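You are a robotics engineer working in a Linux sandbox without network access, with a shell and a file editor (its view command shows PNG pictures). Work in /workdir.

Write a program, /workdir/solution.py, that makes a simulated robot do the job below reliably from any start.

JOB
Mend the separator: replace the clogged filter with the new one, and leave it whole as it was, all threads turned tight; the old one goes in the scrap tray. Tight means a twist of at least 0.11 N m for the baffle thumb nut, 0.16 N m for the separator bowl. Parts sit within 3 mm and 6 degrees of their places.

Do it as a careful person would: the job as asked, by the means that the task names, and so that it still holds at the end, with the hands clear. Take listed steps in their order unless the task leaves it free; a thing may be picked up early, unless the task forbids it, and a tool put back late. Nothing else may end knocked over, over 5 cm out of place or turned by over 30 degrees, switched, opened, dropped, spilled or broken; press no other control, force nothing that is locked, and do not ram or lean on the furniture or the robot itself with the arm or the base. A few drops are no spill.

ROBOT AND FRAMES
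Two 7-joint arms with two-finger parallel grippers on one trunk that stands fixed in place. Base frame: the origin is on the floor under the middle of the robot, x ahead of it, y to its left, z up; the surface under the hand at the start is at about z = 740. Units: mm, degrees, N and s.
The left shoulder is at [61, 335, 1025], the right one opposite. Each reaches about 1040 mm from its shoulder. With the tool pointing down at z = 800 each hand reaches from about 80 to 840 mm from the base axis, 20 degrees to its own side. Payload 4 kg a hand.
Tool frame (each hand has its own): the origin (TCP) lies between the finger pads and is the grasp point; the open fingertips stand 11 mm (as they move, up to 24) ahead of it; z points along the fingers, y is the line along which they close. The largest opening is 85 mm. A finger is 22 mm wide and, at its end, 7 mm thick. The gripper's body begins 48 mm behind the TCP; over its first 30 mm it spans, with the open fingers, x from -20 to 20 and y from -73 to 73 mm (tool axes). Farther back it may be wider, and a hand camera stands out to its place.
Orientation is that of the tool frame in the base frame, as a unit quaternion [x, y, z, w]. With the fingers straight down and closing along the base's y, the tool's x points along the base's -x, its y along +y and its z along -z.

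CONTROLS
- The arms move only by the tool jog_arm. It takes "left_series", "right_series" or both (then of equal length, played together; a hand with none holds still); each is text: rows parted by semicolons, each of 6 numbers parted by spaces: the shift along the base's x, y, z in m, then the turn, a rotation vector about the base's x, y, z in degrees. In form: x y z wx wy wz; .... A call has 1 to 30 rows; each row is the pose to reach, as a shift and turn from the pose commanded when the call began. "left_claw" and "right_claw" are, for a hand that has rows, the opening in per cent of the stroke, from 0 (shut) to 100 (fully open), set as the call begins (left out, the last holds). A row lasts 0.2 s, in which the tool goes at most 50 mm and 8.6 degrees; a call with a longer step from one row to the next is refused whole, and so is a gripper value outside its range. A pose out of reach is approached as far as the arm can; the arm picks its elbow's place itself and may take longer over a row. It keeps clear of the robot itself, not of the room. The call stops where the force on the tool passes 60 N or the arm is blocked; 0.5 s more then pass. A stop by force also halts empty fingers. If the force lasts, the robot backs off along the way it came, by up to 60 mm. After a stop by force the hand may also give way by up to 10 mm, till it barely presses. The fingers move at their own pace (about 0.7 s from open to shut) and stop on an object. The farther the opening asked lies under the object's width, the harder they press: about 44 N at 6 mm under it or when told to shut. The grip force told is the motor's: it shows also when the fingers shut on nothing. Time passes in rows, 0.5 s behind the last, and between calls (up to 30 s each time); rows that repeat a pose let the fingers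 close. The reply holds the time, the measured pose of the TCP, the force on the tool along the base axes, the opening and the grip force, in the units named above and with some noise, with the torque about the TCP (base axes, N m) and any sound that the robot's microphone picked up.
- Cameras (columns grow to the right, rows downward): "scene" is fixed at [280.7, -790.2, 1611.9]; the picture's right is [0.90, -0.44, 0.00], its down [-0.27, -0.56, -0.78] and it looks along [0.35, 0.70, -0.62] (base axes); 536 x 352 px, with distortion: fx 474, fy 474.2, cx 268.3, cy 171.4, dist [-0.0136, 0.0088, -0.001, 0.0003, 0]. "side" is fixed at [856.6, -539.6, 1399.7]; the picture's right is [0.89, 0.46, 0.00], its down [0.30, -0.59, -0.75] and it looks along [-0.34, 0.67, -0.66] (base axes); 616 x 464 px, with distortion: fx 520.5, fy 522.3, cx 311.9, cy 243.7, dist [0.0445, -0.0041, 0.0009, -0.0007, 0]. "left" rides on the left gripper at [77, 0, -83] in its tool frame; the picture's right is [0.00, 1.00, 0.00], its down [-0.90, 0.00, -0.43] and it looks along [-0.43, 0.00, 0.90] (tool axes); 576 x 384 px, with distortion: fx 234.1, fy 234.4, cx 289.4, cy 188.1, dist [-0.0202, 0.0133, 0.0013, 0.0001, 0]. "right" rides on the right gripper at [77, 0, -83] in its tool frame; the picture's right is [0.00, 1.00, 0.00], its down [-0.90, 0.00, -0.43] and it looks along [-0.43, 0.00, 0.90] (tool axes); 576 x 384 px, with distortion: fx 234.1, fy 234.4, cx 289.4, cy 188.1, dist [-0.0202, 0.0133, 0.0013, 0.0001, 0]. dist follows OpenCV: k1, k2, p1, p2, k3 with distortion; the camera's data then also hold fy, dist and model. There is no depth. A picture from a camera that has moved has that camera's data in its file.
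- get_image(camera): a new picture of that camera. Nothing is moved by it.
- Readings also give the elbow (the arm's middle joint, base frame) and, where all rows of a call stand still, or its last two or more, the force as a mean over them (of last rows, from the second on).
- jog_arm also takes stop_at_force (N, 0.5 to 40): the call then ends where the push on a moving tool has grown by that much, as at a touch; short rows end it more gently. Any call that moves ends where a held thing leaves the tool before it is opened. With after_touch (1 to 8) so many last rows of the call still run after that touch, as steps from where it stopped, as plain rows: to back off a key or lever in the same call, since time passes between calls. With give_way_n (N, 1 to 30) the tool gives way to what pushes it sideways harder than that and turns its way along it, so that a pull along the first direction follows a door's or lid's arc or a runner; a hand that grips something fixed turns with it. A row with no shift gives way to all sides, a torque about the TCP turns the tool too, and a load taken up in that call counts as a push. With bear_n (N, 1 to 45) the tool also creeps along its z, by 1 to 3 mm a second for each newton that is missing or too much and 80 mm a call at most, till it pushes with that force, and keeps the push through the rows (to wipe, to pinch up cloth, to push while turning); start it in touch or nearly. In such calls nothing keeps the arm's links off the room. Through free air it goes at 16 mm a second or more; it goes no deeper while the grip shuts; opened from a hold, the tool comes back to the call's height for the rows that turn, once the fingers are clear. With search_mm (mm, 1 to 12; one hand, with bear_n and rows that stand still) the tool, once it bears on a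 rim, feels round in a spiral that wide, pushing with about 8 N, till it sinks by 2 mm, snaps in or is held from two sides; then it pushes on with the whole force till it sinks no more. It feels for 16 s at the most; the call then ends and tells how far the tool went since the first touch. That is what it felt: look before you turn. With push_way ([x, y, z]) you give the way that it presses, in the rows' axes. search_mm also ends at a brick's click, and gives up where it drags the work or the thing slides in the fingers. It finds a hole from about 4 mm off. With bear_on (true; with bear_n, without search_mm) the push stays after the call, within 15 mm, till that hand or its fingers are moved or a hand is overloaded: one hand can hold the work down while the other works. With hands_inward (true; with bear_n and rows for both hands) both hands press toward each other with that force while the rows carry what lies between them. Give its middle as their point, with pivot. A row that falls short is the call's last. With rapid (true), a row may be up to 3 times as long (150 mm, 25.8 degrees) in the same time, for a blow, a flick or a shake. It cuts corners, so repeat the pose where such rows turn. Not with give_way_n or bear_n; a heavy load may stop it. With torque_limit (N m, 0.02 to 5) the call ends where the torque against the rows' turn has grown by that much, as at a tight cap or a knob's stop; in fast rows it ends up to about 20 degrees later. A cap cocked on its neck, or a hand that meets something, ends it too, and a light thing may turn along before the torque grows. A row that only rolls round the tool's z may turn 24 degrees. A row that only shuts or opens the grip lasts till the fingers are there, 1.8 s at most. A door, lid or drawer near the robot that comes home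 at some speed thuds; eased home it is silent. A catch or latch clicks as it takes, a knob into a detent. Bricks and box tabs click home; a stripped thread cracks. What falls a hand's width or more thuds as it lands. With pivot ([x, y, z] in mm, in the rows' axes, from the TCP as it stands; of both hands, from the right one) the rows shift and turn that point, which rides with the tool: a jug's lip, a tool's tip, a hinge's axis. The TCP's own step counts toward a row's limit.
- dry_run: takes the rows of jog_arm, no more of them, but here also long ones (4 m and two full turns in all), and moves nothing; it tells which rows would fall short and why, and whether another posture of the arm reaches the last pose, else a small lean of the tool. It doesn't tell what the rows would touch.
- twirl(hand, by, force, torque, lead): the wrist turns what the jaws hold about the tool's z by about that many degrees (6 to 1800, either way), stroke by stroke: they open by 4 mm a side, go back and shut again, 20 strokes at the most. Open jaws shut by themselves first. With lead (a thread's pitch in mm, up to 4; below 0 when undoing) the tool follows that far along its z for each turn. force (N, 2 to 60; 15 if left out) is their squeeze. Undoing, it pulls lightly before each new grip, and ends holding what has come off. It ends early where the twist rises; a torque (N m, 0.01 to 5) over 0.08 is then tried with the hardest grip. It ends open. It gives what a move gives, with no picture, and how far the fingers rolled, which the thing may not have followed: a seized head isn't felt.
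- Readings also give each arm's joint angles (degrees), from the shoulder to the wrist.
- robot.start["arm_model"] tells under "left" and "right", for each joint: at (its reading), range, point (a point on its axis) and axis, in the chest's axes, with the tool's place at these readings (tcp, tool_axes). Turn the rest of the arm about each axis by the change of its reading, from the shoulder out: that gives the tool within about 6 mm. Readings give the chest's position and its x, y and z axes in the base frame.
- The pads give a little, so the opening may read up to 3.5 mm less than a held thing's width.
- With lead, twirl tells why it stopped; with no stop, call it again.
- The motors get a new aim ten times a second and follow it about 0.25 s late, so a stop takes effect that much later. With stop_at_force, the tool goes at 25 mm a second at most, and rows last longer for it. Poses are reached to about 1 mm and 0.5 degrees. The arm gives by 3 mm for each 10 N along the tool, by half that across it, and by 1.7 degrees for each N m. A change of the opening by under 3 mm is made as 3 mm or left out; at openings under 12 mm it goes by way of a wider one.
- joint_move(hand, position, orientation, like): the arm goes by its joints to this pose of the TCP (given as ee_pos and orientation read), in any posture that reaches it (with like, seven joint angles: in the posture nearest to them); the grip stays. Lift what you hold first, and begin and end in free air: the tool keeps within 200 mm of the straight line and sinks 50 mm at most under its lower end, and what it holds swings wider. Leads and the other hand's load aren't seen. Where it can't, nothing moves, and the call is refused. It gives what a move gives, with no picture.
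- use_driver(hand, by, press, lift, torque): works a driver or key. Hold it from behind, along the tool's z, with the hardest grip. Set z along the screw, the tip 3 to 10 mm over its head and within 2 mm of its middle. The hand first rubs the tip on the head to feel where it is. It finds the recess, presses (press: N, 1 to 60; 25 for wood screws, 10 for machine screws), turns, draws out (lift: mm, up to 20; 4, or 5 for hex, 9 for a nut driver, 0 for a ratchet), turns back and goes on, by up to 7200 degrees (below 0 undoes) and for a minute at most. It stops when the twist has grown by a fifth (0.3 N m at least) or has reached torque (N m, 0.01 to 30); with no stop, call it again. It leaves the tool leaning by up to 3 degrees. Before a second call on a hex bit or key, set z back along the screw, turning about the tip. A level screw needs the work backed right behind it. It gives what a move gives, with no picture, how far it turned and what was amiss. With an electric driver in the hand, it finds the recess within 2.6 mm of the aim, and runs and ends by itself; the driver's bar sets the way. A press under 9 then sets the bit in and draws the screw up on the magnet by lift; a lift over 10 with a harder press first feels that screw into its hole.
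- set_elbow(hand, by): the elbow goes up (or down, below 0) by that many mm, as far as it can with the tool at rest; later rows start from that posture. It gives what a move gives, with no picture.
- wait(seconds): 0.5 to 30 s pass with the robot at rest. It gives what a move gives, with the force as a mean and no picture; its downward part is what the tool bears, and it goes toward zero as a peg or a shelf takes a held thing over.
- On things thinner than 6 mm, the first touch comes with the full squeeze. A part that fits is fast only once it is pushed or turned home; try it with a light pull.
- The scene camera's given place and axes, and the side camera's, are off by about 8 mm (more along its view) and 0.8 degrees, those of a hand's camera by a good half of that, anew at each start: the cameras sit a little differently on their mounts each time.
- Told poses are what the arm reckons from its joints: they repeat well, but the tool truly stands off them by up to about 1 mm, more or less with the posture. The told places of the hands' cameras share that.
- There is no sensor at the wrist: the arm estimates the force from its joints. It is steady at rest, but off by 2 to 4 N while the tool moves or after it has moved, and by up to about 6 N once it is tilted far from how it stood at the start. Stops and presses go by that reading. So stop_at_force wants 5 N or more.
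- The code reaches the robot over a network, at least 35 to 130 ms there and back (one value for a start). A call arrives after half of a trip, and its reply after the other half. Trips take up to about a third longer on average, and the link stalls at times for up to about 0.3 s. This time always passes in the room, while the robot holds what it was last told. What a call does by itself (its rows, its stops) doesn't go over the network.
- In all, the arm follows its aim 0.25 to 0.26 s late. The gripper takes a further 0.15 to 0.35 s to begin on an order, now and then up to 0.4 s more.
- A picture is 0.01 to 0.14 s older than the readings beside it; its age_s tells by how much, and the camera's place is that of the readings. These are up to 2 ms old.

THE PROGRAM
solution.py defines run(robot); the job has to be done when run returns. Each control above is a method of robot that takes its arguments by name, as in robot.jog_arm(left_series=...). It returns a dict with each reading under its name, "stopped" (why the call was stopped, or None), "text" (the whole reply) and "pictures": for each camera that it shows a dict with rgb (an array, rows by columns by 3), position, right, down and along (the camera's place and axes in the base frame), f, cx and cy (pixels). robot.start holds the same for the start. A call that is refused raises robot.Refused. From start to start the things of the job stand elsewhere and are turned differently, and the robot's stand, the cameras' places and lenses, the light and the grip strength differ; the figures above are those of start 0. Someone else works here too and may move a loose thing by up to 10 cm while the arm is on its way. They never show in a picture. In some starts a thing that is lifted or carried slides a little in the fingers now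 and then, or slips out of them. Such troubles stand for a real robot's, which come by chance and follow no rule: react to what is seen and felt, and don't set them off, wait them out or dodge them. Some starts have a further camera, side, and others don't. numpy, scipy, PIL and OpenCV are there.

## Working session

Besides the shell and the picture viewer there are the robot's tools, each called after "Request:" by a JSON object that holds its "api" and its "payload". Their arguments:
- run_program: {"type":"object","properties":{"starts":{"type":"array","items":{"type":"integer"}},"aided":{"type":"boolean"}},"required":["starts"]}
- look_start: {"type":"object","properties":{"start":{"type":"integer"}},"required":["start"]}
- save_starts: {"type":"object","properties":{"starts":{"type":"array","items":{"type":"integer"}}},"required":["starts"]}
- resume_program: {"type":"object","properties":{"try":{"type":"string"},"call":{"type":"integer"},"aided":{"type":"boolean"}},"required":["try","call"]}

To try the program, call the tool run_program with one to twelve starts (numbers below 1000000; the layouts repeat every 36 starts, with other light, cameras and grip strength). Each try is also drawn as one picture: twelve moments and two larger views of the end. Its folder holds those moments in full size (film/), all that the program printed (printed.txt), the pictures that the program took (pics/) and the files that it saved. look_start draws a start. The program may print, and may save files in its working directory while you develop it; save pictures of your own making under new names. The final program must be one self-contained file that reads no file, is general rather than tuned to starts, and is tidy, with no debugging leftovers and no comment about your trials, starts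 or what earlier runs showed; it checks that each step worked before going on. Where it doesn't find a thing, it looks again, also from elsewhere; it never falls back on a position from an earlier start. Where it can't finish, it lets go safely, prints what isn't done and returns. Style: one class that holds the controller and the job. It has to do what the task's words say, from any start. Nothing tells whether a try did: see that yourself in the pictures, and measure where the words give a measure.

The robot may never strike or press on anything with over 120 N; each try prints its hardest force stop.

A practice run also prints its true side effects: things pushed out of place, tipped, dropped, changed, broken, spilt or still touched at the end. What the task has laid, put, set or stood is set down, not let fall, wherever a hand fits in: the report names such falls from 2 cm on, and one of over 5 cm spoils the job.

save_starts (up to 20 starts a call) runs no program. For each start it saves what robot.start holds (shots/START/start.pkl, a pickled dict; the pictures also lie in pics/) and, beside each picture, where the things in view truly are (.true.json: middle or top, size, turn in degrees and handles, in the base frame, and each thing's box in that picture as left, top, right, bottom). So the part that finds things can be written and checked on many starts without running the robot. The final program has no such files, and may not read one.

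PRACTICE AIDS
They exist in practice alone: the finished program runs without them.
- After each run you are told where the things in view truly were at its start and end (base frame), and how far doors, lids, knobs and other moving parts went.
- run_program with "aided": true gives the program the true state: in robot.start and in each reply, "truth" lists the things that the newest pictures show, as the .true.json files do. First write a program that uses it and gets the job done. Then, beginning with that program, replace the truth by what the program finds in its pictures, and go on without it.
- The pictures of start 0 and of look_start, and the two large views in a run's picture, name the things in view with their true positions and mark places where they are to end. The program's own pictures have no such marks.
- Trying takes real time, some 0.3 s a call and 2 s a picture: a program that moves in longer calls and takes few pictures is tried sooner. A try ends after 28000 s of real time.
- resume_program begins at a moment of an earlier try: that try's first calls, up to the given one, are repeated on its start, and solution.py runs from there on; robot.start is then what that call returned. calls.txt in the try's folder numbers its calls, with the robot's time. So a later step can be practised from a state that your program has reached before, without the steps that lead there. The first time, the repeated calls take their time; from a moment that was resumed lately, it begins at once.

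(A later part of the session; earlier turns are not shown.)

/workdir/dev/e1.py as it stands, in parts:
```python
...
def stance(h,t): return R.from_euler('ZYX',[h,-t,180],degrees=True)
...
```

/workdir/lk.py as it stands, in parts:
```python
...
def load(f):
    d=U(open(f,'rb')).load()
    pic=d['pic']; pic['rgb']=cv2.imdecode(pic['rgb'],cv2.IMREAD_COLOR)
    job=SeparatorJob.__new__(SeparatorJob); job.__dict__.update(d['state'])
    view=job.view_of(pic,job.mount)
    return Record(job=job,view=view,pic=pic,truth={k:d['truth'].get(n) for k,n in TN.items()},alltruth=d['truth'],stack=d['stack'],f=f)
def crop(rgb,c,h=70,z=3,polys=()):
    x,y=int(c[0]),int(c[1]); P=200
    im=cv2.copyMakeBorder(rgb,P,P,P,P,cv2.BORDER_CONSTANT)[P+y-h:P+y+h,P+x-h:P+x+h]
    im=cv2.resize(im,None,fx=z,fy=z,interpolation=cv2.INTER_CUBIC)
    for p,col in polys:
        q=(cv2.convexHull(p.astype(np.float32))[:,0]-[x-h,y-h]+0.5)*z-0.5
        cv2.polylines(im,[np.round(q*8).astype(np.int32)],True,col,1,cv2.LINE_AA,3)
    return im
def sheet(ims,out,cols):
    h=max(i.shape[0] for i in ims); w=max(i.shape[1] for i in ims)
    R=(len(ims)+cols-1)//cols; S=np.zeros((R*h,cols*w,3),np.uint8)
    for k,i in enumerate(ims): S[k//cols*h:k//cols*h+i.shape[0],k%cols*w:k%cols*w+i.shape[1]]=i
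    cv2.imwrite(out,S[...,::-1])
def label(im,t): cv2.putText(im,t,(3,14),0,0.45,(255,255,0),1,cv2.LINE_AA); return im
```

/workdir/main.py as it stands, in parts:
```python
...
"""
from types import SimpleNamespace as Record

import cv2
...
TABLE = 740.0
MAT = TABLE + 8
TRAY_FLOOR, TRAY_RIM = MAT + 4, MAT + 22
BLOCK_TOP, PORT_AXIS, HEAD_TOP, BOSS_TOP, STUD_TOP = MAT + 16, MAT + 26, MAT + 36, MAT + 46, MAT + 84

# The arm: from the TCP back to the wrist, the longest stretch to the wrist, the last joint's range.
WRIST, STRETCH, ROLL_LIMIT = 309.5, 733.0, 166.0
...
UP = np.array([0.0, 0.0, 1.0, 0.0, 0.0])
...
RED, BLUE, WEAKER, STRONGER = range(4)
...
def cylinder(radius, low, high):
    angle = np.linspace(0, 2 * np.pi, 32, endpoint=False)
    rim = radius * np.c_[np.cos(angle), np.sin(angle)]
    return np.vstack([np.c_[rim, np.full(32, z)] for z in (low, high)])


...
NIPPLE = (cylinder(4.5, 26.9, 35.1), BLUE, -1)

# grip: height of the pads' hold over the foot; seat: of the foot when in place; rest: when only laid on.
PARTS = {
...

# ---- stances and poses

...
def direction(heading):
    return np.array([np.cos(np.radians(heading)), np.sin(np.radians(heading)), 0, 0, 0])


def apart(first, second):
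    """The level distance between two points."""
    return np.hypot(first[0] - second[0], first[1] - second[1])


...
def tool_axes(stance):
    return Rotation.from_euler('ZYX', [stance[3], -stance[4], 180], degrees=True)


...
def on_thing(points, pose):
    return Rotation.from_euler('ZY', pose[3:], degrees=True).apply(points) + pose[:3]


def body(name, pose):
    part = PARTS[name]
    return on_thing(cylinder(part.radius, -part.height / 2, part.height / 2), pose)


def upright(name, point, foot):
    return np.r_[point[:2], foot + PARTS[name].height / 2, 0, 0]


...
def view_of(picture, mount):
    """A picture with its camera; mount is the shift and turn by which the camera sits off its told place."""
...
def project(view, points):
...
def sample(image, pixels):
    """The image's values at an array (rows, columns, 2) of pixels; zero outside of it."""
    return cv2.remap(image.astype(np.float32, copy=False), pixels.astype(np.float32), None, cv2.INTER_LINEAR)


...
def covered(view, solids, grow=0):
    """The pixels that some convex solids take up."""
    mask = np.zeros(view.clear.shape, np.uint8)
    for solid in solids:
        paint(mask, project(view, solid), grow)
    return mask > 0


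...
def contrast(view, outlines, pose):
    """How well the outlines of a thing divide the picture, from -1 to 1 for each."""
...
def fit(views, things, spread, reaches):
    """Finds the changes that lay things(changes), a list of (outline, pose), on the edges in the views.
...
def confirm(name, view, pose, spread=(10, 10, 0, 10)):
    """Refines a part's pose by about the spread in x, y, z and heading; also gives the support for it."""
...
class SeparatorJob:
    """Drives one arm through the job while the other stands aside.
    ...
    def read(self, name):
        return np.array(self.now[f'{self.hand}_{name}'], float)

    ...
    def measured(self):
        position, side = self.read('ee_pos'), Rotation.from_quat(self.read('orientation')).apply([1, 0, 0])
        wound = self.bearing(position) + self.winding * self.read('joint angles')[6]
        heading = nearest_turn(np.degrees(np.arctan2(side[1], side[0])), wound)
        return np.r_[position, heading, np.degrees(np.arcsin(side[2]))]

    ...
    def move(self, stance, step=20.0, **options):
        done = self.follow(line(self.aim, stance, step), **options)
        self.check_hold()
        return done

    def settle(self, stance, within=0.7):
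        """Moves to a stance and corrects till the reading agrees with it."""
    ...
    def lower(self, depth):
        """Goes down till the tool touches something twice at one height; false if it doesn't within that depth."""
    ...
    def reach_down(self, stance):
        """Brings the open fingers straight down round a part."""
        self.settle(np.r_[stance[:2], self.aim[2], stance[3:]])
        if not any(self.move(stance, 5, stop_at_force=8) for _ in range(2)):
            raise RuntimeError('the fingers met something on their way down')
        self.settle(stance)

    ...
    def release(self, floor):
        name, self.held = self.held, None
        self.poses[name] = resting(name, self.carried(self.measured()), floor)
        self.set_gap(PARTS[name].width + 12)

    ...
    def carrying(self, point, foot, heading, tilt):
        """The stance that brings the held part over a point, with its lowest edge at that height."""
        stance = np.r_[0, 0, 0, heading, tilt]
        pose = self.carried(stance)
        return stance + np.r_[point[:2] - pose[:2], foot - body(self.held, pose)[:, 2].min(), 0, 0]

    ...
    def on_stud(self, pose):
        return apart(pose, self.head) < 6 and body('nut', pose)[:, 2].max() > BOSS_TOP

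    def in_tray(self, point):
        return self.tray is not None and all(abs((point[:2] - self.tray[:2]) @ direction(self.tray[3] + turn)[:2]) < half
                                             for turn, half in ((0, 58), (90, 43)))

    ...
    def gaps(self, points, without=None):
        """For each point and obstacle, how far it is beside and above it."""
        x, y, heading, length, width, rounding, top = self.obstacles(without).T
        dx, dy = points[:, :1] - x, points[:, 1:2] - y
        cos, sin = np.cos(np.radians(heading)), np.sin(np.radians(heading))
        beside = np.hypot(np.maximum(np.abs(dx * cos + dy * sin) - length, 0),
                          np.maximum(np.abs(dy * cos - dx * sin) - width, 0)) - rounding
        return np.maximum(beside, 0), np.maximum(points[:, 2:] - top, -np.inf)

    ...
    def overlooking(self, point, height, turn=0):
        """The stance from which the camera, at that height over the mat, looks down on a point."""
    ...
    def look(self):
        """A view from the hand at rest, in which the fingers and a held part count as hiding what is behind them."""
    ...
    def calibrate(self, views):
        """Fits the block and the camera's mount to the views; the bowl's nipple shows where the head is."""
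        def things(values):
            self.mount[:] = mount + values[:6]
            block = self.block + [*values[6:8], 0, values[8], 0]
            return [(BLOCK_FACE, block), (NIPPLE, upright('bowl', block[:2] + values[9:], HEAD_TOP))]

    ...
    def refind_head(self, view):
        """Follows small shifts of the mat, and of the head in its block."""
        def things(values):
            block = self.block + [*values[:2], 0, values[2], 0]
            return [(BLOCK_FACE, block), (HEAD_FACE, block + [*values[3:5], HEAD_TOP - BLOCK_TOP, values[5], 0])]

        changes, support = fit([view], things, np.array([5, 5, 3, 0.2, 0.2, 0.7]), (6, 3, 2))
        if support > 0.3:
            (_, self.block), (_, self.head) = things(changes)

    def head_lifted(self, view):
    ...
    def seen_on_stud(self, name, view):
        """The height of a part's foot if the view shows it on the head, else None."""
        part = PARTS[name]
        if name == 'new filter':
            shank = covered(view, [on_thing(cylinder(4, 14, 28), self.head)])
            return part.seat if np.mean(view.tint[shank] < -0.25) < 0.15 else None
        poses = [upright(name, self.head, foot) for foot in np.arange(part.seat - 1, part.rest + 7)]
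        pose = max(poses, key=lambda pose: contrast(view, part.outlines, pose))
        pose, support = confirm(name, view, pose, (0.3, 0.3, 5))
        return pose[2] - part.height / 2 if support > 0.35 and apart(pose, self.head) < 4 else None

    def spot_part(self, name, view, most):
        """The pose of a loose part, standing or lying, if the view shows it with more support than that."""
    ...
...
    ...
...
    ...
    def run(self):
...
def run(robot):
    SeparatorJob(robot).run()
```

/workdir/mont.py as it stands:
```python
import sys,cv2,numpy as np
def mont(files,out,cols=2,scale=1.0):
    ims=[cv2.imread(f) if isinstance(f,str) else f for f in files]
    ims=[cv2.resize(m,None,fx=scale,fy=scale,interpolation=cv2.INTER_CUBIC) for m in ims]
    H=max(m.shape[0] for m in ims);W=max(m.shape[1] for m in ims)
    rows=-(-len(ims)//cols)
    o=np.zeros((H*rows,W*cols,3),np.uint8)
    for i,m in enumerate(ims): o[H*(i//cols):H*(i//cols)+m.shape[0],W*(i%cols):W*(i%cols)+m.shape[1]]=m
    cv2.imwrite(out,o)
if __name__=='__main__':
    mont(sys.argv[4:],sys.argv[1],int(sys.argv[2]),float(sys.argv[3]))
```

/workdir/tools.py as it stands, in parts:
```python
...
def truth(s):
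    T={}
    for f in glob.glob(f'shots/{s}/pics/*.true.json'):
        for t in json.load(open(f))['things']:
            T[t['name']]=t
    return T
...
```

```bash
        """Makes sure from close by that a loose part is about where it is thought to be, and refines its pose."""
        pose, support = confirm(name, self.look(), self.poses[name])
        if support < 0.35 or apart(pose, self.poses[name]) > 6:
            raise RuntimeError(f'the {name} is not where it was expected')
        self.poses[name] = pose
        return pose

    def inspect(self, name):
        """Looks at the separator from just above; gives the height of the part's foot if it sits there, else None."""
        part, bearing = PARTS[name], self.bearing(self.head)
        heading = np.clip(self.aim[3], bearing - 135, bearing + 135)
        self.set_gap(part.width + 12)
        for turn in (0, 80 if heading < bearing else -80):
            self.travel(self.above_head(max(part.rest + part.height, STUD_TOP) + 25, heading + turn), 3)
            view = self.look()
            self.refind_head(view)
            foot = self.seen_on_stud(name, view)
            if foot is not None:
                self.poses[name] = upright(name, self.head, foot)
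                return foot
        return None

    def search(self, last, found, turn=0):
        """Looks down on a place, and then over the whole mat, till found() holds."""
        places = [(last, 240)] + [(self.block + distance * direction(self.away + side), 300)
                                  for distance, side in ((90, 180), (90, 0), (200, 90), (200, 270))]
        for point, height in places:
            stance = self.overlooking(point, height, turn)
            if self.stretch(stance) < STRETCH:
                self.travel(stance)
                self.note_loose_things(self.look())
                if found():
                    return True
        return False

    def locate(self, name, turn=0):
        """Finds a part anew, on the separator or loose; the turn of the hand varies the views."""
        last = self.poses.pop(name, self.block)
        if apart(last, self.block) < 45 and self.inspect(name) is not None:
            return
        self.set_gap(FULL_GAP)
        if not self.search(last, lambda: name in self.poses, turn):
            raise RuntimeError(f'the {name} was not found')

    # ---- getting ready

    def overview(self, hand, guess):
        """Puts that hand to work and the other aside; gives the separator's place and the view that showed it."""
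        self.use('right' if hand == 'left' else 'left')
        self.stand(np.r_[300, self.shoulder[1], 1150, 0, 0])
        self.use(hand)
        self.stand(np.r_[420, 0.55 * self.shoulder[1], 1080, 0, 0])
        sweep = [self.aim + [ahead, side, 0, 0, 0] for ahead in (150, 300) for side in (0, -0.7 * self.shoulder[1])]
        for point in ([] if guess is None else [guess]) + sweep:
            self.move(self.overlooking(point, 320), 35)
            view = self.look()
            point = spot_block([view])
            if point is not None:
                return point, view
        raise RuntimeError('the separator was not found')

    def survey(self):
        """Finds the separator, chooses the hand, learns how its camera sits, and notes the loose things."""
        self.mount[:] = 0
        guess = spot_block([view_of(picture, self.mount) for picture in self.robot.start['pictures'].values()])
        point, overview = self.overview('right', guess)
        if point[1] > 25:
            point, overview = self.overview('left', point)

        shifts = np.mgrid[-9:10:3, -9:10:3, 0:90:6].reshape(3, -1).T
        self.block = max((np.r_[point + [dx, dy, 0], turn, 0] for dx, dy, turn in shifts),
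                         key=lambda pose: contrast(overview, [BLOCK_FACE], pose))
        views = [overview]
        for side in (70, -70):
            self.move(np.r_[self.block[0] - 50, self.block[1] + side, MAT + 145, self.bearing(point), 5], 35)
            views.append(self.look())
        self.calibrate(views)
        self.move(self.above_head(MAT + 126, self.bearing(point) + 135), 35)
        self.reach_down(self.above_head(MAT + 90, self.aim[3]))
        views.append(self.look())
        for _ in range(3):
            self.roll(-min(90, self.roll_room(-1)))
            views.append(self.look())
        self.calibrate(views)

        self.head = max((self.head + [0, 0, 0, turn, 0] for turn in (0, 90)),
                        key=lambda pose: sum(contrast(view, PORTS, pose) for view in views))
        self.block[3] = self.head[3]
        self.away = self.head[3] % 180 - 90
        mat, cells = map_of(overview, overview.mat, MAT)
        self.mat_edges = np.percentile(self.beyond(cells[mat > 0.5]), [0.3, 99.7])
        self.poses = {name: upright(name, self.head, PARTS[name].seat) for name in ('bowl', 'nut', 'old filter')}
        for view in views[:3]:
            self.note_loose_things(view)

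    # ---- loose parts

    def grip_options(self, name):
        """Some (cost, stance) to grip a loose part; one that lies is best gripped so that it can be stood up."""
        pose = self.poses[name]
        if pose[4] == 0:
            return [(abs(tilt), gripping(name, pose, heading, tilt))
                    for tilt in range(-18, 49, 6) for heading in self.headings(pose)]
        if name != 'bowl' and direction(pose[3]) @ direction(self.bearing(pose)) > 0:
            pose[3] += 180
        options = []
        for turn in (0, 180):
            for tilt in range(LEAST_TILT, MOST_TILT + 1, 5):
                stance = gripping(name, pose, nearest_turn(pose[3] + turn, self.bearing(pose)), tilt)
                needed = upright_tilt(pose, stance)
                lean = abs(needed - np.clip(needed, LEAST_TILT, MOST_TILT)) if name != 'old filter' else 0
                options.append((min(2 * lean, 60) + 0.3 * abs(tilt), stance))
        return options

    def pick(self, name):
        """Takes a part that stands or lies loose, looking at it from above and again between the fingers."""
        stance = self.best_stance(name, self.grip_options(name))
        self.set_gap(PARTS[name].width + 12)
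        self.travel(stance + (MAT + 100 - stance[2]) * UP)
        pose = self.recheck(name)
        heading = stance[3] + (pose[3] - stance[3] + 90) % 180 - 90 if pose[4] else stance[3]
        self.reach_down(gripping(name, pose, heading, stance[4]))
        pose = self.recheck(name)
        self.squeeze(name)
        self.take(name, pose)

    def landing_options(self, spots):
        """Some (cost, stance) to set the held part down: upright if may be, else flat with its top to the robot."""
        options = []
        for tilt in self.hold.tilt + np.arange(-180, 181, 6):
            lean = self.hold.tilt - tilt
            flat = abs(lean) > 45
            wobble = abs(abs(lean) - 90 * flat)
            if wobble > 27 or not LEAST_TILT - 1 <= tilt <= MOST_TILT + 1:
                continue
            for cost, point in spots:
                floor = self.floor_at(point)
                for heading in self.headings(point):
                    stance = off_floor(self.held, self.carrying(point, floor, heading, tilt), floor)
                    outward = np.sign(lean) * direction(heading) @ direction(self.bearing(point))
                    options.append((cost + wobble + flat * (80 + 30 * outward), stance))
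        return options

    def set_down(self, spots):
        """Sets the held part down at one of spots(), after a look at the place, and sees that it stays."""
        name = self.held
        stance = self.best_stance(name, self.landing_options(spots()))
        for _ in range(3):
            self.travel(stance)
            self.note_loose_things(self.look())
            stance = self.best_stance(name, self.landing_options(spots()))
            if apart(stance, self.aim) < 8 and np.abs(stance - self.aim)[3:].max() < 5:
                break
        else:
            raise RuntimeError(f'no free place was found for the {name}')
        floor, slack = self.floor_at(self.carried(self.aim)), 6 + 0.3 * PARTS[name].height
        if not self.lower(self.foot() - floor + slack) or self.foot() > floor + slack:
            raise RuntimeError(f'the {name} did not come down where it should')
        self.release(floor)
        self.move(self.aim + max(body(name, self.poses[name])[:, 2].max() + 30 - self.aim[2], 20) * UP)
        self.recheck(name)

    def put_aside(self):
        self.set_down(lambda: self.free_spots(self.held))

    # ---- parts on the separator

    def grip_height(self, name, foot):
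        part = PARTS[name]
        return foot + part.grip + fingertip(part.width) - 8

    def reach_round(self, name):
        """Brings the open fingers round a part on the separator; gives the height of its foot."""
        foot = self.inspect(name)
        if foot is None:
            raise RuntimeError(f'the {name} is not on the separator')
        foot = np.clip(foot, PARTS[name].seat, PARTS[name].rest)
        self.reach_down(self.above_head(self.grip_height(name, foot), self.aim[3]))
        return foot

    def roll(self, by, rise=0.0, spin=21.0, **options):
        """Turns the upright tool about the stud's axis."""
        start = self.above_head(*self.aim[2:4])
        self.follow([start] + line(start, start + [0, 0, rise, by, 0], 1, spin), **options)

    def stroke(self, name, foot, by, **options):
        """Winds the open hand back, grips, and turns a threaded part by up to that much; gives the turn made."""
        part, way = PARTS[name], np.sign(by)
        self.set_gap(part.width + 10)
        self.move(self.above_head(self.grip_height(name, foot), self.aim[3]))
        if self.roll_room(way) < abs(by):
            limit = 140 + way * (self.aim[3] - self.bearing(self.aim))
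            self.roll(-way * max(min(self.roll_room(-way), limit, abs(by) - self.roll_room(way)), 0))
        self.squeeze(name)
        by, heading = way * min(self.roll_room(way), abs(by)), self.aim[3]
        self.roll(by, part.pitch * by / 360 - 0.3, **options)
        return abs(self.aim[3] - heading)

    def unscrew(self, name, foot, spare):
        """Turns a part till its thread has run out, and spare degrees more; ends gripping it."""
        part = PARTS[name]
        degrees = 360 * (part.rest - foot) / part.pitch + spare
        while degrees > 1:
            made = self.stroke(name, foot, min(degrees, STROKE))
            foot = min(foot + part.pitch * made / 360, part.rest)
            degrees -= max(made, 20)

    def take_off(self, name):
        """Frees a part from the separator and lifts it clear, seeing that the head stays in its block."""
        part = PARTS[name]
        foot = self.reach_round(name)
        for _ in range(4):
            if part.pitch:
                self.unscrew(name, foot, 500)
            else:
                self.squeeze(name)
            foot = part.rest
            self.take(name, upright(name, self.measured(), foot))
            self.move(self.aim + 9 * UP, 3)
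            if not self.head_lifted(self.look()):
                self.move(self.aim + (STUD_TOP + 6 - self.foot()) * UP, 10)
                return
            self.lower(11)
            self.release(foot)
        raise RuntimeError(f'the {name} does not come off')

    def gauge_slide(self):
        """Touches the stud's top with the held part's foot, to learn how far it has slid along the fingers."""
        part, heading, tilt = PARTS[self.held], *self.aim[3:]
        self.move(self.carrying(self.head + (part.radius - 6) * direction(heading + 90), self.foot(), heading, tilt))
        if not self.lower(self.foot() - STUD_TOP + 3 + 0.3 * part.height):
            raise RuntimeError(f'the {self.held} did not touch the stud')
        self.hold.offset[2] += (self.foot() - STUD_TOP) / np.cos(np.radians(tilt))

    def lay_on(self, name):
        """Brings the held part onto the stud or the thread, trying places round it till it sinks, and lets go."""
        part, tilt = PARTS[name], self.hold.tilt
        stance = self.best_stance(name, [(0, self.carrying(self.head, STUD_TOP + 10, heading, tilt))
                                         for heading in self.headings(self.head)])
        self.travel(stance)
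        self.refind_head(self.look())
        self.gauge_slide()
        rings = ((0, [0]), (1.2, range(0, 360, 60)), (2.3, range(30, 390, 30)))
        for miss in [radius * direction(stance[3] + turn) for radius, turns in rings for turn in turns]:
            self.move(self.aim + 3 * UP)
            if name != 'bowl':
                self.move(self.aim + max(STUD_TOP + 2.5 - self.foot(), 0) * UP)
            self.settle(self.carrying(self.head + miss, self.foot(), stance[3], tilt), 0.35)
            if self.lower(self.foot() - part.rest + 5) and self.foot() < part.rest + 2.2:
                self.release(part.rest)
                return
        raise RuntimeError(f'the {name} does not go on')

    def tighten(self, name):
        """Screws a part down till three strokes in a row stall at once; false if they don't, or it then stands high."""
        part = PARTS[name]
        depth, stalls = self.reach_round(name), 0
        while stalls < 3 and depth > part.seat - 5 * part.pitch:
            torque = 0.3 if depth > part.seat - 2.5 * part.pitch else part.tight + 0.08
            spin = 21 if depth > part.seat + 2 * part.pitch else 12
            made = self.stroke(name, max(depth, part.seat), -STROKE, spin=spin, torque_limit=torque)
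            stalls = stalls + 1 if self.now['stopped'] and made < 75 else 0
            depth -= part.pitch * max(made, 30) / 360
        foot = self.inspect(name)
        if foot is None:
            raise RuntimeError(f'the {name} is not on the separator')
        return stalls == 3 and foot < part.seat + 2

    # ---- the job

    def park(self, name):
        if self.on_stud(self.poses[name]):
            self.take_off(name)
            self.put_aside()

    def scrap(self, name):
        if self.tray is None and not self.search(self.block, lambda: self.tray is not None):
            raise RuntimeError('the scrap tray was not found')
        if not self.in_tray(self.poses[name]):
            if self.on_stud(self.poses[name]):
                self.take_off(name)
            else:
                self.pick(name)
            self.set_down(lambda: [(0, self.tray)])
            self.locate(name)
        if not self.in_tray(self.poses[name]):
            raise RuntimeError(f'the {name} is not in the tray')

    def fit_part(self, name):
        for _ in range(3):
            if self.poses[name][4]:
                self.pick(name)
                self.put_aside()
        if self.poses[name][4]:
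            raise RuntimeError(f'the {name} could not be stood up')
        if not self.on_stud(self.poses[name]):
            self.pick(name)
            self.lay_on(name)
        if not PARTS[name].pitch:
            if self.inspect(name) is None:
                raise RuntimeError(f'the {name} is not on the separator')
        elif not self.tighten(name):
            self.park(name)
            raise RuntimeError(f'the {name} did not screw down tight')

    def let_go(self):
        """Sets down what is held, or opens where the fingers are, and lifts the hand clear."""
        if self.held:
            self.put_aside()
        self.rest()
        self.resync()
        self.set_gap(float(self.read('finger_gap')) + 10)
        self.move(self.aim + max(MAT + 145 - self.aim[2], 0) * UP)

    def attempt(self, step, *names):
        """Does a step, and begins it anew from a fresh look at its part where it goes wrong."""
        for count, turn in enumerate((0, 0, 35, -35, 0, 20, -20, 0)):
            try:
                if count:
                    self.let_go()
                for name in names:
                    if count or name not in self.poses:
                        self.locate(name, turn)
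                return step(*names)
            except (RuntimeError, self.robot.Refused) as error:
                reason = error
        raise RuntimeError(reason)

    def finish(self):
        """Leaves nothing in the hand and the hand clear, whatever went before."""
        for _ in range(3):
            try:
                return self.let_go()
            except (RuntimeError, self.robot.Refused):
                if self.held:
                    self.resync()
                    self.lower(self.foot() - TABLE)
                    self.release(self.foot())

    def run(self):
        steps = [('find the separator', self.survey),
                 ('take the bowl off', self.park, 'bowl'),
                 ('take the nut off', self.park, 'nut'),
                 ('put the old filter in the scrap tray', self.scrap, 'old filter'),
                 ('fit the new filter', self.fit_part, 'new filter'),
                 ('screw the nut on tight', self.fit_part, 'nut'),
                 ('screw the bowl on tight', self.fit_part, 'bowl')]
        try:
            while steps:
                self.attempt(*steps[0][1:])
                steps.pop(0)
            print('The filter is replaced; the nut and the bowl are tight.')
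        except RuntimeError as error:
            print(f'Stopped: {error}. Not done: {", ".join(step[0] for step in steps)}.')
        finally:
            self.finish()


def run(robot):
    SeparatorJob(robot).run()
EOF
python -c "import main"; wc -l main.py; awk 'length>120' main.py
```

```text
1099 main.py
        return self.tray is not None and all(abs((point[:2] - self.tray[:2]) @ direction(self.tray[3] + turn)[:2]) < half
```

```bash
cd /workdir; python - <<'E'
s=open('main.py').read()
def rep(a,b,n=1):
    global s
    assert s.count(a)==n,(a,s.count(a))
    s=s.replace(a,b)
rep("from types import SimpleNamespace as Record\n","from contextlib import suppress\nfrom types import SimpleNamespace as Record\n")
rep("return apart(pose, self.head) < 6 and body('nut', pose)[:, 2].max() > BOSS_TOP","return apart(pose, self.head) < 6")
rep("""        return self.tray is not None and all(abs((point[:2] - self.tray[:2]) @ direction(self.tray[3] + turn)[:2]) < half
                                             for turn, half in ((0, 58), (90, 43)))
""","""        return self.tray is not None and all(
            abs((point[:2] - self.tray[:2]) @ direction(self.tray[3] + turn)[:2]) < half
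            for turn, half in ((0, 58), (90, 43)))
""")
rep("np.maximum(points[:, 2:] - top, -np.inf)","points[:, 2:] - top")
rep("""        if not any(self.move(stance, 5, stop_at_force=8) for _ in range(2)):
""","""        if not any(self.move(stance, 5, stop_at_force=8) or self.aim[2] < stance[2] + 2.5 for _ in range(2)):
""")
a=s.index("# grip: height of the pads'"); b=s.index("# ---- stances and poses")
s=s[:a]+'''# grip is the height of the pads' hold over the foot. The foot is at mouth where the part meets what
# it goes onto, at rest when it is only laid on, and at seat when it is in its place.
FILTER = dict(radius=11, width=22, height=26, grip=15, mouth=STUD_TOP, rest=BOSS_TOP, seat=BOSS_TOP, pitch=0)
PARTS = {
    'bowl': Record(radius=21.5, width=40, height=70.5, grip=21, mouth=BOSS_TOP, rest=HEAD_TOP + 4.3, seat=HEAD_TOP,
                   pitch=1.5, tight=0.16, outlines=[(cylinder(21.5, -35.2, -22.2), STRONGER, -1), NIPPLE]),
    'nut': Record(radius=13, width=26, height=12, grip=9.5, mouth=STUD_TOP, rest=STUD_TOP - 4.5, seat=STUD_TOP - 12,
                  pitch=1.25, tight=0.11, outlines=[(cylinder(13, -6, 6), STRONGER, -1)]),
    'old filter': Record(**FILTER, outlines=[(cylinder(11, -13, 13), STRONGER, -1)]),
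    'new filter': Record(**FILTER, outlines=[(cylinder(11, -13, 13), WEAKER, 1)]),
}


'''+s[b:]
rep("""            self.move(self.aim + 3 * UP)
            if name != 'bowl':
                self.move(self.aim + max(STUD_TOP + 2.5 - self.foot(), 0) * UP)
            self.settle(self.carrying(self.head + miss, self.foot(), stance[3], tilt), 0.35)
""","""            foot = max(self.foot(), part.mouth) + 3
            self.move(self.aim + (foot - self.foot()) * UP)
            self.settle(self.carrying(self.head + miss, foot, stance[3], tilt), 0.35)
""")
rep("""        views = [overview]
        for side""","""        views = [overview]
        self.calibrate(views)
        for side""")
a=s.index("    def finish(self):"); b=s.index("    def run(self):")
s=s[:a]+'''    def finish(self):
        """Leaves nothing in the hand and the hand well clear, whatever went before."""
        for last_try in (False, False, True):
            with suppress(RuntimeError, self.robot.Refused):
                if self.held and last_try:
                    self.lower(self.foot() - TABLE)
                    self.release(self.foot())
                self.let_go()
                self.move(self.overlooking(self.aim, 320), 35)
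                return

'''+s[b:]
rep("""        except RuntimeError as error:
            print(f'Stopped: {error}. Not done: {", ".join(step[0] for step in steps)}.')
        finally:
            self.finish()
""","""        except Exception as error:
            print(f'Stopped: {error}. Not done: {", ".join(step[0] for step in steps)}.')
        self.finish()
""")
open('main.py','w').write(s)

s=open('lk.py').read()
rep("    view=job.view_of(pic,job.mount)\n","""    if not hasattr(job,'mat_edges'): job.mat_edges=np.array([job.mat_edge-300,job.mat_edge])
    class R:
        def get_image(s,camera): return {'pictures':{camera:pic}}
        def wait(s,seconds): return job.now
    job.robot=R(); job.check_hold=lambda:None
    view=SeparatorJob.look(job)
""")
open('lk.py','w').write(s)
E
cat > t8.py <<'E'
# refind_head scatter and seen_on_stud
from lk import *
import collections,copy
R=collections.defaultdict(list); S=collections.defaultdict(list)
for f in sorted(glob.glob(f'runs/{sys.argv[1]}_start*/look*.pkl')):
    d=load(f); j=d.job
    if j.head is None or 'survey' in d.stack[-2:] and j.measured()[2]>870 or not j.poses.get('nut') is not None and False: continue
    st=j.measured()
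    if apart(st,j.head)>25 or st[2]>905: continue
    h0=j.head.copy(); j.refind_head(d.view)
    e=tool_axes(np.r_[st[:4],0]).inv().apply(j.head[:3]-h0[:3])
    on=[n for n in PARTS if d.truth[n] and apart(d.truth[n]['centre'],h0)<3 and n!=j.held and d.truth[n]['centre'][2]-PARTS[n].height/2<PARTS[n].rest+2]
    R[(j.held,on[0] if on else None,'survey' in d.stack)].append([*e[:2],apart(j.head,j.block)])
    if not j.held and 'survey' not in d.stack:
        for n in PARTS:
            if on and list(PARTS).index(on[0])<list(PARTS).index(n) and not(on[0]=='old filter'): continue
            foot=j.seen_on_stud(n,d.view)
            S[(n,n in on)].append(np.nan if foot is None else foot-(d.truth[n]['centre'][2]-PARTS[n].height/2 if n in on else 0))
for k,v in R.items():
    v=np.array(v); print(k,len(v),'mean',v.mean(0),'sd',v.std(0),'max',np.abs(v).max(0))
for k,v in S.items(): print(k,np.array(v))
E
python t8.py '01[789]'
```

```text
(None, 'bowl', True) 76 mean [0.32 0.57 0.28] sd [1.08 1.08 0.37] max [3.81 3.79 2.17]
('bowl', 'nut', False) 47 mean [0.08 0.24 0.44] sd [0.45 0.36 0.26] max [1.02 1.25 1.17]
('nut', None, False) 1 mean [-3.56 -0.54  3.53] sd [0. 0. 0.] max [3.56 0.54 3.53]
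('nut', 'old filter', False) 26 mean [0.   0.1  0.35] sd [0.41 0.27 0.16] max [0.74 0.57 0.61]
('old filter', None, False) 26 mean [-0.31  0.01  0.4 ] sd [0.39 0.27 0.15] max [0.78 0.57 0.7 ]
('new filter', None, False) 12 mean [-0.37 -0.03  0.4 ] sd [0.31 0.33 0.13] max [0.92 0.61 0.6 ]
(None, 'new filter', False) 12 mean [0.05 0.03 0.36] sd [0.22 0.23 0.14] max [0.41 0.52 0.61]
('nut', 'new filter', False) 12 mean [ 0.02 -0.05  0.39] sd [0.23 0.17 0.13] max [0.4  0.31 0.54]
(None, 'nut', False) 6 mean [-0.15  0.02  0.21] sd [0.19 0.13 0.16] max [0.35 0.16 0.53]
(None, 'bowl', False) 5 mean [ 0.66 -0.04  0.61] sd [1.26 0.27 1.12] max [3.13 0.44 2.85]
(None, None, True) 12 mean [-0.24  1.83  0.78] sd [1.8  1.65 1.48] max [3.48 4.44 5.53]
(None, None, False) 1 mean [ 0.04 -0.23  0.12] sd [0. 0. 0.] max [0.04 0.23 0.12]
('bowl', False) [nan nan nan nan nan nan nan nan nan nan nan nan nan nan nan nan nan nan nan]
('nut', False) [nan nan nan nan nan nan nan nan nan nan nan nan nan]
('old filter', False) [nan nan nan nan nan nan nan nan nan nan nan nan nan]
('new filter', True) [nan nan nan nan nan nan nan nan nan nan nan nan]
('nut', True) [-0.54 -0.29 -0.1  -0.32  0.46 -0.45]
('bowl', True) [-0.64  0.8   0.5   1.94  0.24]
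('new filter', False) [nan]
```

```bash
cd /workdir; python - <<'E'
s=open('main.py').read()
def rep(a,b,n=1):
    global s
    assert s.count(a)==n,(a,s.count(a))
    s=s.replace(a,b)
rep("""            (_, self.block), (_, self.head) = things(changes)
""","""            changes[3:] *= np.hypot(*changes[3:5]) < POCKET_PLAY
            (_, self.block), (_, self.head) = things(changes)
""")
rep("""MAT + 46, MAT + 84
""","""MAT + 46, MAT + 84
POCKET_PLAY = 0.9
""")
rep("cylinder(4, 14, 28)","cylinder(4, 12, 20)")
open('main.py','w').write(s)
E
sed -i "s/if j.head is None or .*: continue/if j.head is None or 'survey' in d.stack: continue/" t8.py; python t8.py '01[789]'
python - <<'E'
from lk import *
for f in sorted(glob.glob('runs/01[79]_start*/look*.pkl')):
    d=load(f); j=d.job
    if j.head is None or 'survey' in d.stack or apart(j.measured(),j.head)>25 or j.measured()[2]>905: continue
    if j.held=='new filter' or (not j.held and d.stack[-2]=='run' and d.truth['new filter'] and d.truth['new filter']['centre'][2]>800):
        j.refind_head(d.view)
        sh=covered(d.view,[on_thing(cylinder(4,12,20),j.head)])
        print(f[5:-4],j.held,np.percentile(d.view.tint[sh],[5,25,50,75,95]))
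E
```

```text
('bowl', 'nut', False) 47 mean [0.02 0.18 0.36] sd [0.39 0.4  0.22] max [0.86 1.25 0.9 ]
('nut', None, False) 1 mean [-0.05 -0.25  0.  ] sd [0. 0. 0.] max [0.05 0.25 0.  ]
('nut', 'old filter', False) 26 mean [0.   0.1  0.35] sd [0.41 0.27 0.16] max [0.74 0.57 0.61]
('old filter', None, False) 26 mean [-0.31  0.01  0.4 ] sd [0.39 0.27 0.15] max [0.78 0.57 0.7 ]
('new filter', None, False) 12 mean [-0.37 -0.03  0.4 ] sd [0.31 0.33 0.13] max [0.92 0.61 0.6 ]
(None, 'new filter', False) 12 mean [0.05 0.03 0.36] sd [0.22 0.23 0.14] max [0.41 0.52 0.61]
('nut', 'new filter', False) 12 mean [ 0.02 -0.05  0.39] sd [0.23 0.17 0.13] max [0.4  0.31 0.54]
(None, 'nut', False) 6 mean [-0.15  0.02  0.21] sd [0.19 0.13 0.16] max [0.35 0.16 0.53]
(None, 'bowl', False) 5 mean [ 0.09 -0.04  0.04] sd [0.25 0.27 0.04] max [0.43 0.44 0.11]
(None, None, False) 1 mean [ 0.04 -0.23  0.12] sd [0. 0. 0.] max [0.04 0.23 0.12]
('bowl', False) [nan nan nan nan nan nan nan nan nan nan nan nan nan nan nan nan nan nan nan]
('nut', False) [nan nan nan nan nan nan nan nan nan nan nan nan nan]
('old filter', False) [nan nan nan nan nan nan nan nan nan nan nan nan nan]
('new filter', True) [0. 0. 0. 0. 0. 0. 0. 0. 0. 0. 0. 0.]
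('nut', True) [-0.54 -0.29 -0.1  -0.32  0.46 -0.45]
('bowl', True) [-0.64  0.33  0.5   1.94  0.24]
('new filter', False) [nan]
017_start0/look189 new filter [-0.42 -0.37 -0.27 -0.12 -0.04]
017_start0/look247 None [-0.13 -0.08 -0.07 -0.06 -0.05]
017_start1/look165 new filter [-0.46 -0.43 -0.32 -0.12 -0.04]
017_start1/look185 None [-0.06 -0.05 -0.05 -0.04 -0.04]
017_start2/look169 new filter [-0.45 -0.42 -0.3  -0.13 -0.05]
017_start2/look187 None [-0.11 -0.09 -0.07 -0.06 -0.05]
017_start3/look165 new filter [-0.46 -0.39 -0.25 -0.12 -0.05]
017_start3/look179 None [-0.09 -0.08 -0.07 -0.06 -0.05]
017_start4/look166 new filter [-0.44 -0.39 -0.29 -0.13 -0.05]
017_start4/look186 None [-0.11 -0.08 -0.07 -0.06 -0.05]
017_start6/look172 new filter [-0.43 -0.4  -0.3  -0.19 -0.08]
017_start6/look192 None [-0.09 -0.08 -0.06 -0.05 -0.04]
017_start7/look164 new filter [-0.45 -0.42 -0.27 -0.12 -0.03]
017_start7/look175 None [-0.08 -0.07 -0.06 -0.06 -0.05]
019_start13/look200 new filter [-0.45 -0.42 -0.34 -0.18 -0.08]
019_start13/look215 None [-0.08 -0.07 -0.07 -0.05 -0.04]
019_start2/look204 new filter [-0.46 -0.42 -0.31 -0.17 -0.07]
019_start2/look222 None [-0.13 -0.09 -0.08 -0.07 -0.06]
019_start5/look216 new filter [-0.44 -0.39 -0.3  -0.18 -0.06]
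019_start5/look228 None [-0.07 -0.06 -0.05 -0.04 -0.03]
019_start6/look197 new filter [-0.45 -0.41 -0.29 -0.14 -0.05]
019_start6/look219 None [-0.1  -0.08 -0.07 -0.05 -0.04]
019_start9/look200 new filter [-0.43 -0.39 -0.27 -0.11 -0.03]
019_start9/look212 None [-0.11 -0.09 -0.07 -0.07 -0.05]
```

```bash
cd /workdir; cat > t9.py <<'E'
from lk import *
ims=[]
for f in sorted(glob.glob(f'runs/{sys.argv[1]}_start*/look*.pkl')):
    d=load(f); j=d.job
    if j.head is None or 'survey' in d.stack or j.held or apart(j.measured(),j.head)>25 or j.measured()[2]>905: continue
    t=d.truth['bowl']
    if t and apart(t['centre'],j.head)<3:
        j.refind_head(d.view); part=PARTS['bowl']
        poses=[upright('bowl',j.head,foot) for foot in np.arange(783,795)]
        pose=max(poses,key=lambda p:contrast(d.view,part.outlines,p))
        p2,s=confirm('bowl',d.view,pose,(0.3,0.3,5))
        print(f[5:-4],t['foot_top_z'],pose[2]-35.25,p2[2]-35.25,tool_axes(j.measured()).inv().apply(p2[:3]-pose[:3]),round(s,2))
        ims.append(crop(d.pic['rgb'],project(d.view,pose[None,:3]+[0,0,8])[0],100,2.2,[(project(d.view,on_thing(o[0],p2)),(255,0,0)) for o in part.outlines]))
sheet(ims[:6],'pics/fit.png',3)
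E
python t9.py '01[79]'
```

```text
017_start0/look610 [784.0, 855.0] 784.0 784.1124163640987 [ 0.   -0.11 -0.11] 0.72
017_start3/look905 [784.0, 855.0] 783.0 785.0800161442269 [ 0.55 -0.2  -2.08] 0.7
017_start4/look695 [784.0, 855.0] 783.0 785.2501563989302 [ 0.47  0.12 -2.25] 0.72
017_start7/look535 [784.0, 855.0] 786.0 786.6936592795795 [ 0.95  0.25 -0.69] 0.67
019_start9/look659 [784.0, 855.0] 784.0 784.9853035795707 [ 0.37 -0.19 -0.99] 0.73
```

View /workdir/pics/fit.png

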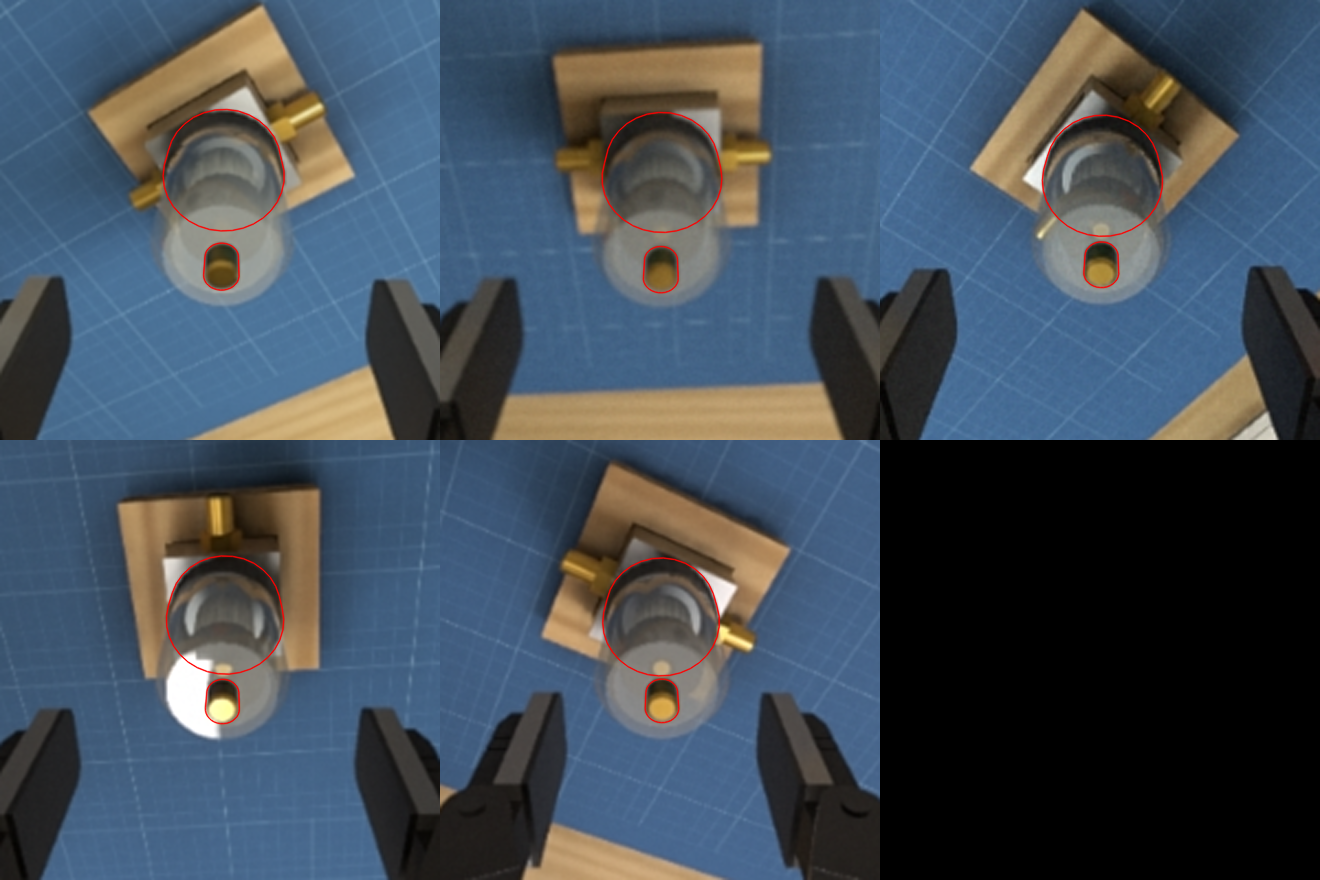

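```bash
cd /workdir; python - <<'E'
s=open('main.py').read()
def rep(a,b,n=1):
    global s
    assert s.count(a)==n,(a,s.count(a))
    s=s.replace(a,b)
rep("(0.3, 0.3, 5))","(0, 0, 5))")
rep("if support > 0.35 and apart(pose, self.head) < 4 else None","if support > 0.3 else None")
open('main.py','w').write(s)
E
sed -i 's/(0.3,0.3,5)/(0,0,5)/' t9.py; python t9.py '01[79]'; python t8.py '01[789]' | tail -7
cat > t10.py <<'E'
# loose part detection on all stored looks
from lk import *
import collections,time
R=collections.defaultdict(list); bad=[]; t0=time.time(); ims=[]
for f in sorted(glob.glob(f'runs/{sys.argv[1]}_start*/look*.pkl'))[::int(sys.argv[2])]:
    d=load(f); j=d.job
    if j.head is None or 'survey' in d.stack or not np.isfinite(j.mat_edges).all(): continue
    for n in PARTS:
        t=d.truth[n]
        if n==j.held or n in j.poses and j.on_stud(j.poses[n]): continue
        loose=t is not None and t['centre'][2]<790
        p=j.spot_part(n,d.view,0.45)
        vis=0
        if loose:
            P=np.r_[t['centre'],0,0]; px=project(d.view,body(n,P)); vis=(sample(d.view.clear,px[None])[0]>0.5).mean()
        key=(n,'tray' if loose and j.in_tray(P) else '')
        if p is None:
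            if vis>0.85: R[key].append('miss'); bad.append((f[5:-4],n,'miss',round(np.linalg.norm(P[:3]-d.view.position)))); ims.append(label(crop(d.pic['rgb'],px.mean(0),50,2.5),f[7:-4]+n[:3]))
        elif loose and apart(p,P)<6 and (p[4]>0)==(t['tilt']>45): R[key].append('ok')
        else:
            R[key].append('false'); bad.append((f[5:-4],n,'false',p.round(),t and t['centre'],round(confirm(n,d.view,p)[1],2)))
            ims.append(label(crop(d.pic['rgb'],project(d.view,p[None,:3])[0],50,2.5,[(project(d.view,body(n,p)),(255,0,0))]),f[7:-4]+n[:3]))
for k,v in R.items(): print(k,collections.Counter(v))
for b in bad[:30]: print(*b)
print(time.time()-t0)
if ims: sheet(ims[:20],'pics/fit.png',5)
E
python t10.py '01[79]' 1
```

```text
017_start0/look610 [784.0, 855.0] 784.0 784.105757855249 [ 0.    0.   -0.11] 0.71
017_start3/look905 [784.0, 855.0] 783.0 784.2414054054693 [-0.    0.   -1.24] 0.68
017_start4/look695 [784.0, 855.0] 783.0 784.466789485689 [-0.01  0.   -1.47] 0.67
017_start7/look535 [784.0, 855.0] 786.0 784.6954190823697 [ 0.  -0.   1.3] 0.6
019_start9/look659 [784.0, 855.0] 784.0 784.3061802835708 [-0.    0.   -0.31] 0.71
('bowl', False) [nan nan nan nan nan nan nan nan nan nan nan nan nan nan nan nan nan nan nan]
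('nut', False) [nan nan nan nan nan nan nan nan nan nan nan nan nan]
('old filter', False) [nan nan nan nan nan nan nan nan nan nan nan nan nan]
('new filter', True) [0. 0. 0. 0. 0. 0. 0. 0. 0. 0. 0. 0.]
('nut', True) [-0.13 -0.12 -0.07 -0.04  0.16 -0.45]
('bowl', True) [-0.64 -0.51 -0.28 -0.05 -0.44]
('new filter', False) [nan]
('new filter', '') Counter({'ok': 77, 'false': 4})
('bowl', '') Counter({'ok': 62, 'miss': 29, 'false': 5})
('nut', '') Counter({'ok': 83, 'false': 4, 'miss': 1})
('old filter', 'tray') Counter({'ok': 33, 'false': 8, 'miss': 1})
017_start0/look132 bowl false [ 596. -164.  783.    0.    0.] [595.0, -171.0, 783.0] 0.86
017_start0/look135 bowl false [ 596. -164.  783.    0.    0.] [595.0, -171.0, 783.0] 0.84
017_start0/look154 new filter false [ 692. -165.  759.   80.   90.] [693.0, -164.0, 761.0] 0.88
017_start0/look170 nut miss 314
017_start0/look417 bowl miss 219
017_start0/look426 bowl miss 219
017_start1/look148 bowl miss 233
017_start1/look165 bowl miss 244
017_start1/look185 bowl miss 230
017_start2/look113 bowl miss 193
017_start2/look116 bowl miss 194
017_start2/look137 bowl miss 202
017_start2/look169 old filter false [718. 132. 763. 111.  90.] [720.0, 132.0, 765.0] 0.6
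017_start2/look187 nut false [ 697. -220.  761.  161.   90.] [626.0, -11.0, 754.0] 0.44
017_start3/look148 old filter miss 206
017_start3/look634 bowl miss 226
017_start3/look639 bowl miss 168
017_start3/look654 old filter false [716.  75. 763. 113.  90.] [716.0, 77.0, 765.0] 0.75
017_start4/look186 nut false [ 597. -217.  761.  163.   90.] [526.0, -11.0, 754.0] 0.53
017_start4/look196 nut false [ 565. -219.  761.  164.   90.] [526.0, -11.0, 754.0] 0.44
017_start4/look470 bowl miss 167
017_start4/look479 bowl miss 167
017_start6/look113 bowl miss 193
017_start6/look116 bowl miss 194
017_start6/look139 bowl miss 201
017_start6/look172 bowl false [ 670. -230.  770.  229.   90.] [681.0, -220.0, 783.0] 0.5
017_start6/look172 old filter false [717. 130. 763. 109.  90.] [719.0, 130.0, 765.0] 0.83
017_start6/look210 bowl false [ 670. -230.  770.  229.   90.] [681.0, -220.0, 783.0] 0.46
017_start6/look210 old filter false [717. 130. 763. 108.  90.] [719.0, 130.0, 765.0] 0.6
017_start6/look425 old filter false [717. 130. 763. 109.  90.] [718.0, 130.0, 765.0] 0.62
69.80479288101196
```

View /workdir/pics/fit.png

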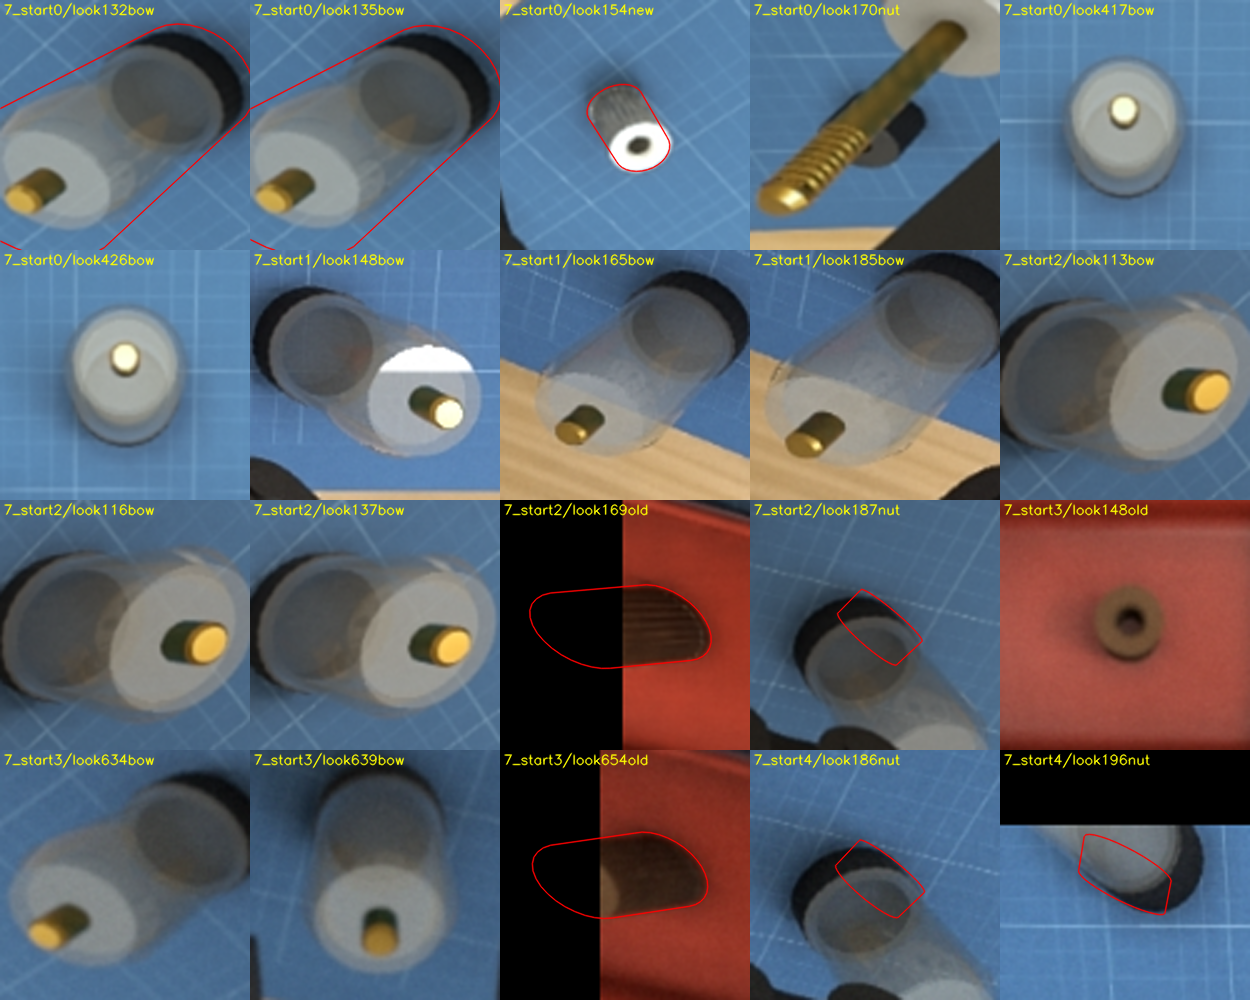

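```bash
cd /workdir; cat > t11.py <<'E'
from lk import *
ims=[]
for f,n in [('017_start0/look417','bowl'),('017_start1/look148','bowl'),('017_start2/look113','bowl'),('017_start3/look639','bowl'),('017_start0/look132','bowl'),('017_start3/look148','old filter')]:
    d=load(f'runs/{f}.pkl'); v=d.view; j=d.job
    P=np.r_[d.truth[n]['centre'],0,0]; c=project(v,P[None,:3])[0]
    mat=v.mat.astype(np.float32)
    level = cv2.blur(v.tint * mat, (91, 91)) / np.maximum(cv2.blur(mat, (91, 91)), 1e-3)
    mask = (v.tint < np.maximum(level - 0.12, 0.12)) & (v.tint > -0.16) if n=='bowl' else (v.tint < 0) & (v.redness > 1.15) & (v.redness < 2.1) & (v.shade < 1.3)
    p,s=confirm(n,v,P); print(f,p-P,s, v.shade[int(c[1])+8,int(c[0])],v.redness[int(c[1])+8,int(c[0])])
    g=lambda a:np.repeat(np.clip(a,0,255).astype(np.uint8)[...,None],3,2)
    ims+= [crop(d.pic['rgb'],c,70,1.5,[(project(v,on_thing(o[0],p)),(255,0,0)) for o in PARTS[n].outlines]),crop(g(mask*255),c,70,1.5),crop(g(128+v.tint*300),c,70,1.5)]
sheet(ims,'pics/fit.png',6)
E
python t11.py
```

```text
017_start0/look417 [-0.69  0.46  0.    0.    0.  ] 0.375 1.229188 0.9420962
017_start1/look148 [ 0.25 -0.02  0.    0.    0.  ] 0.6956521739130435 1.0552949 0.9581828
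017_start2/look113 [-1.3   0.14  0.    0.    0.  ] 0.6022099447513812 1.0496024 1.0143112
017_start3/look639 [ 0.19 -0.9   0.    0.    0.  ] 0.5894039735099338 1.3216048 0.957542
017_start0/look132 [0.55 1.96 0.   0.   0.  ] 0.8441558441558441 0.98343843 0.88745373
017_start3/look148 [ 0.61 -1.14  0.    0.    0.  ] 0.7258064516129032 1.2011553 1.2974604
```

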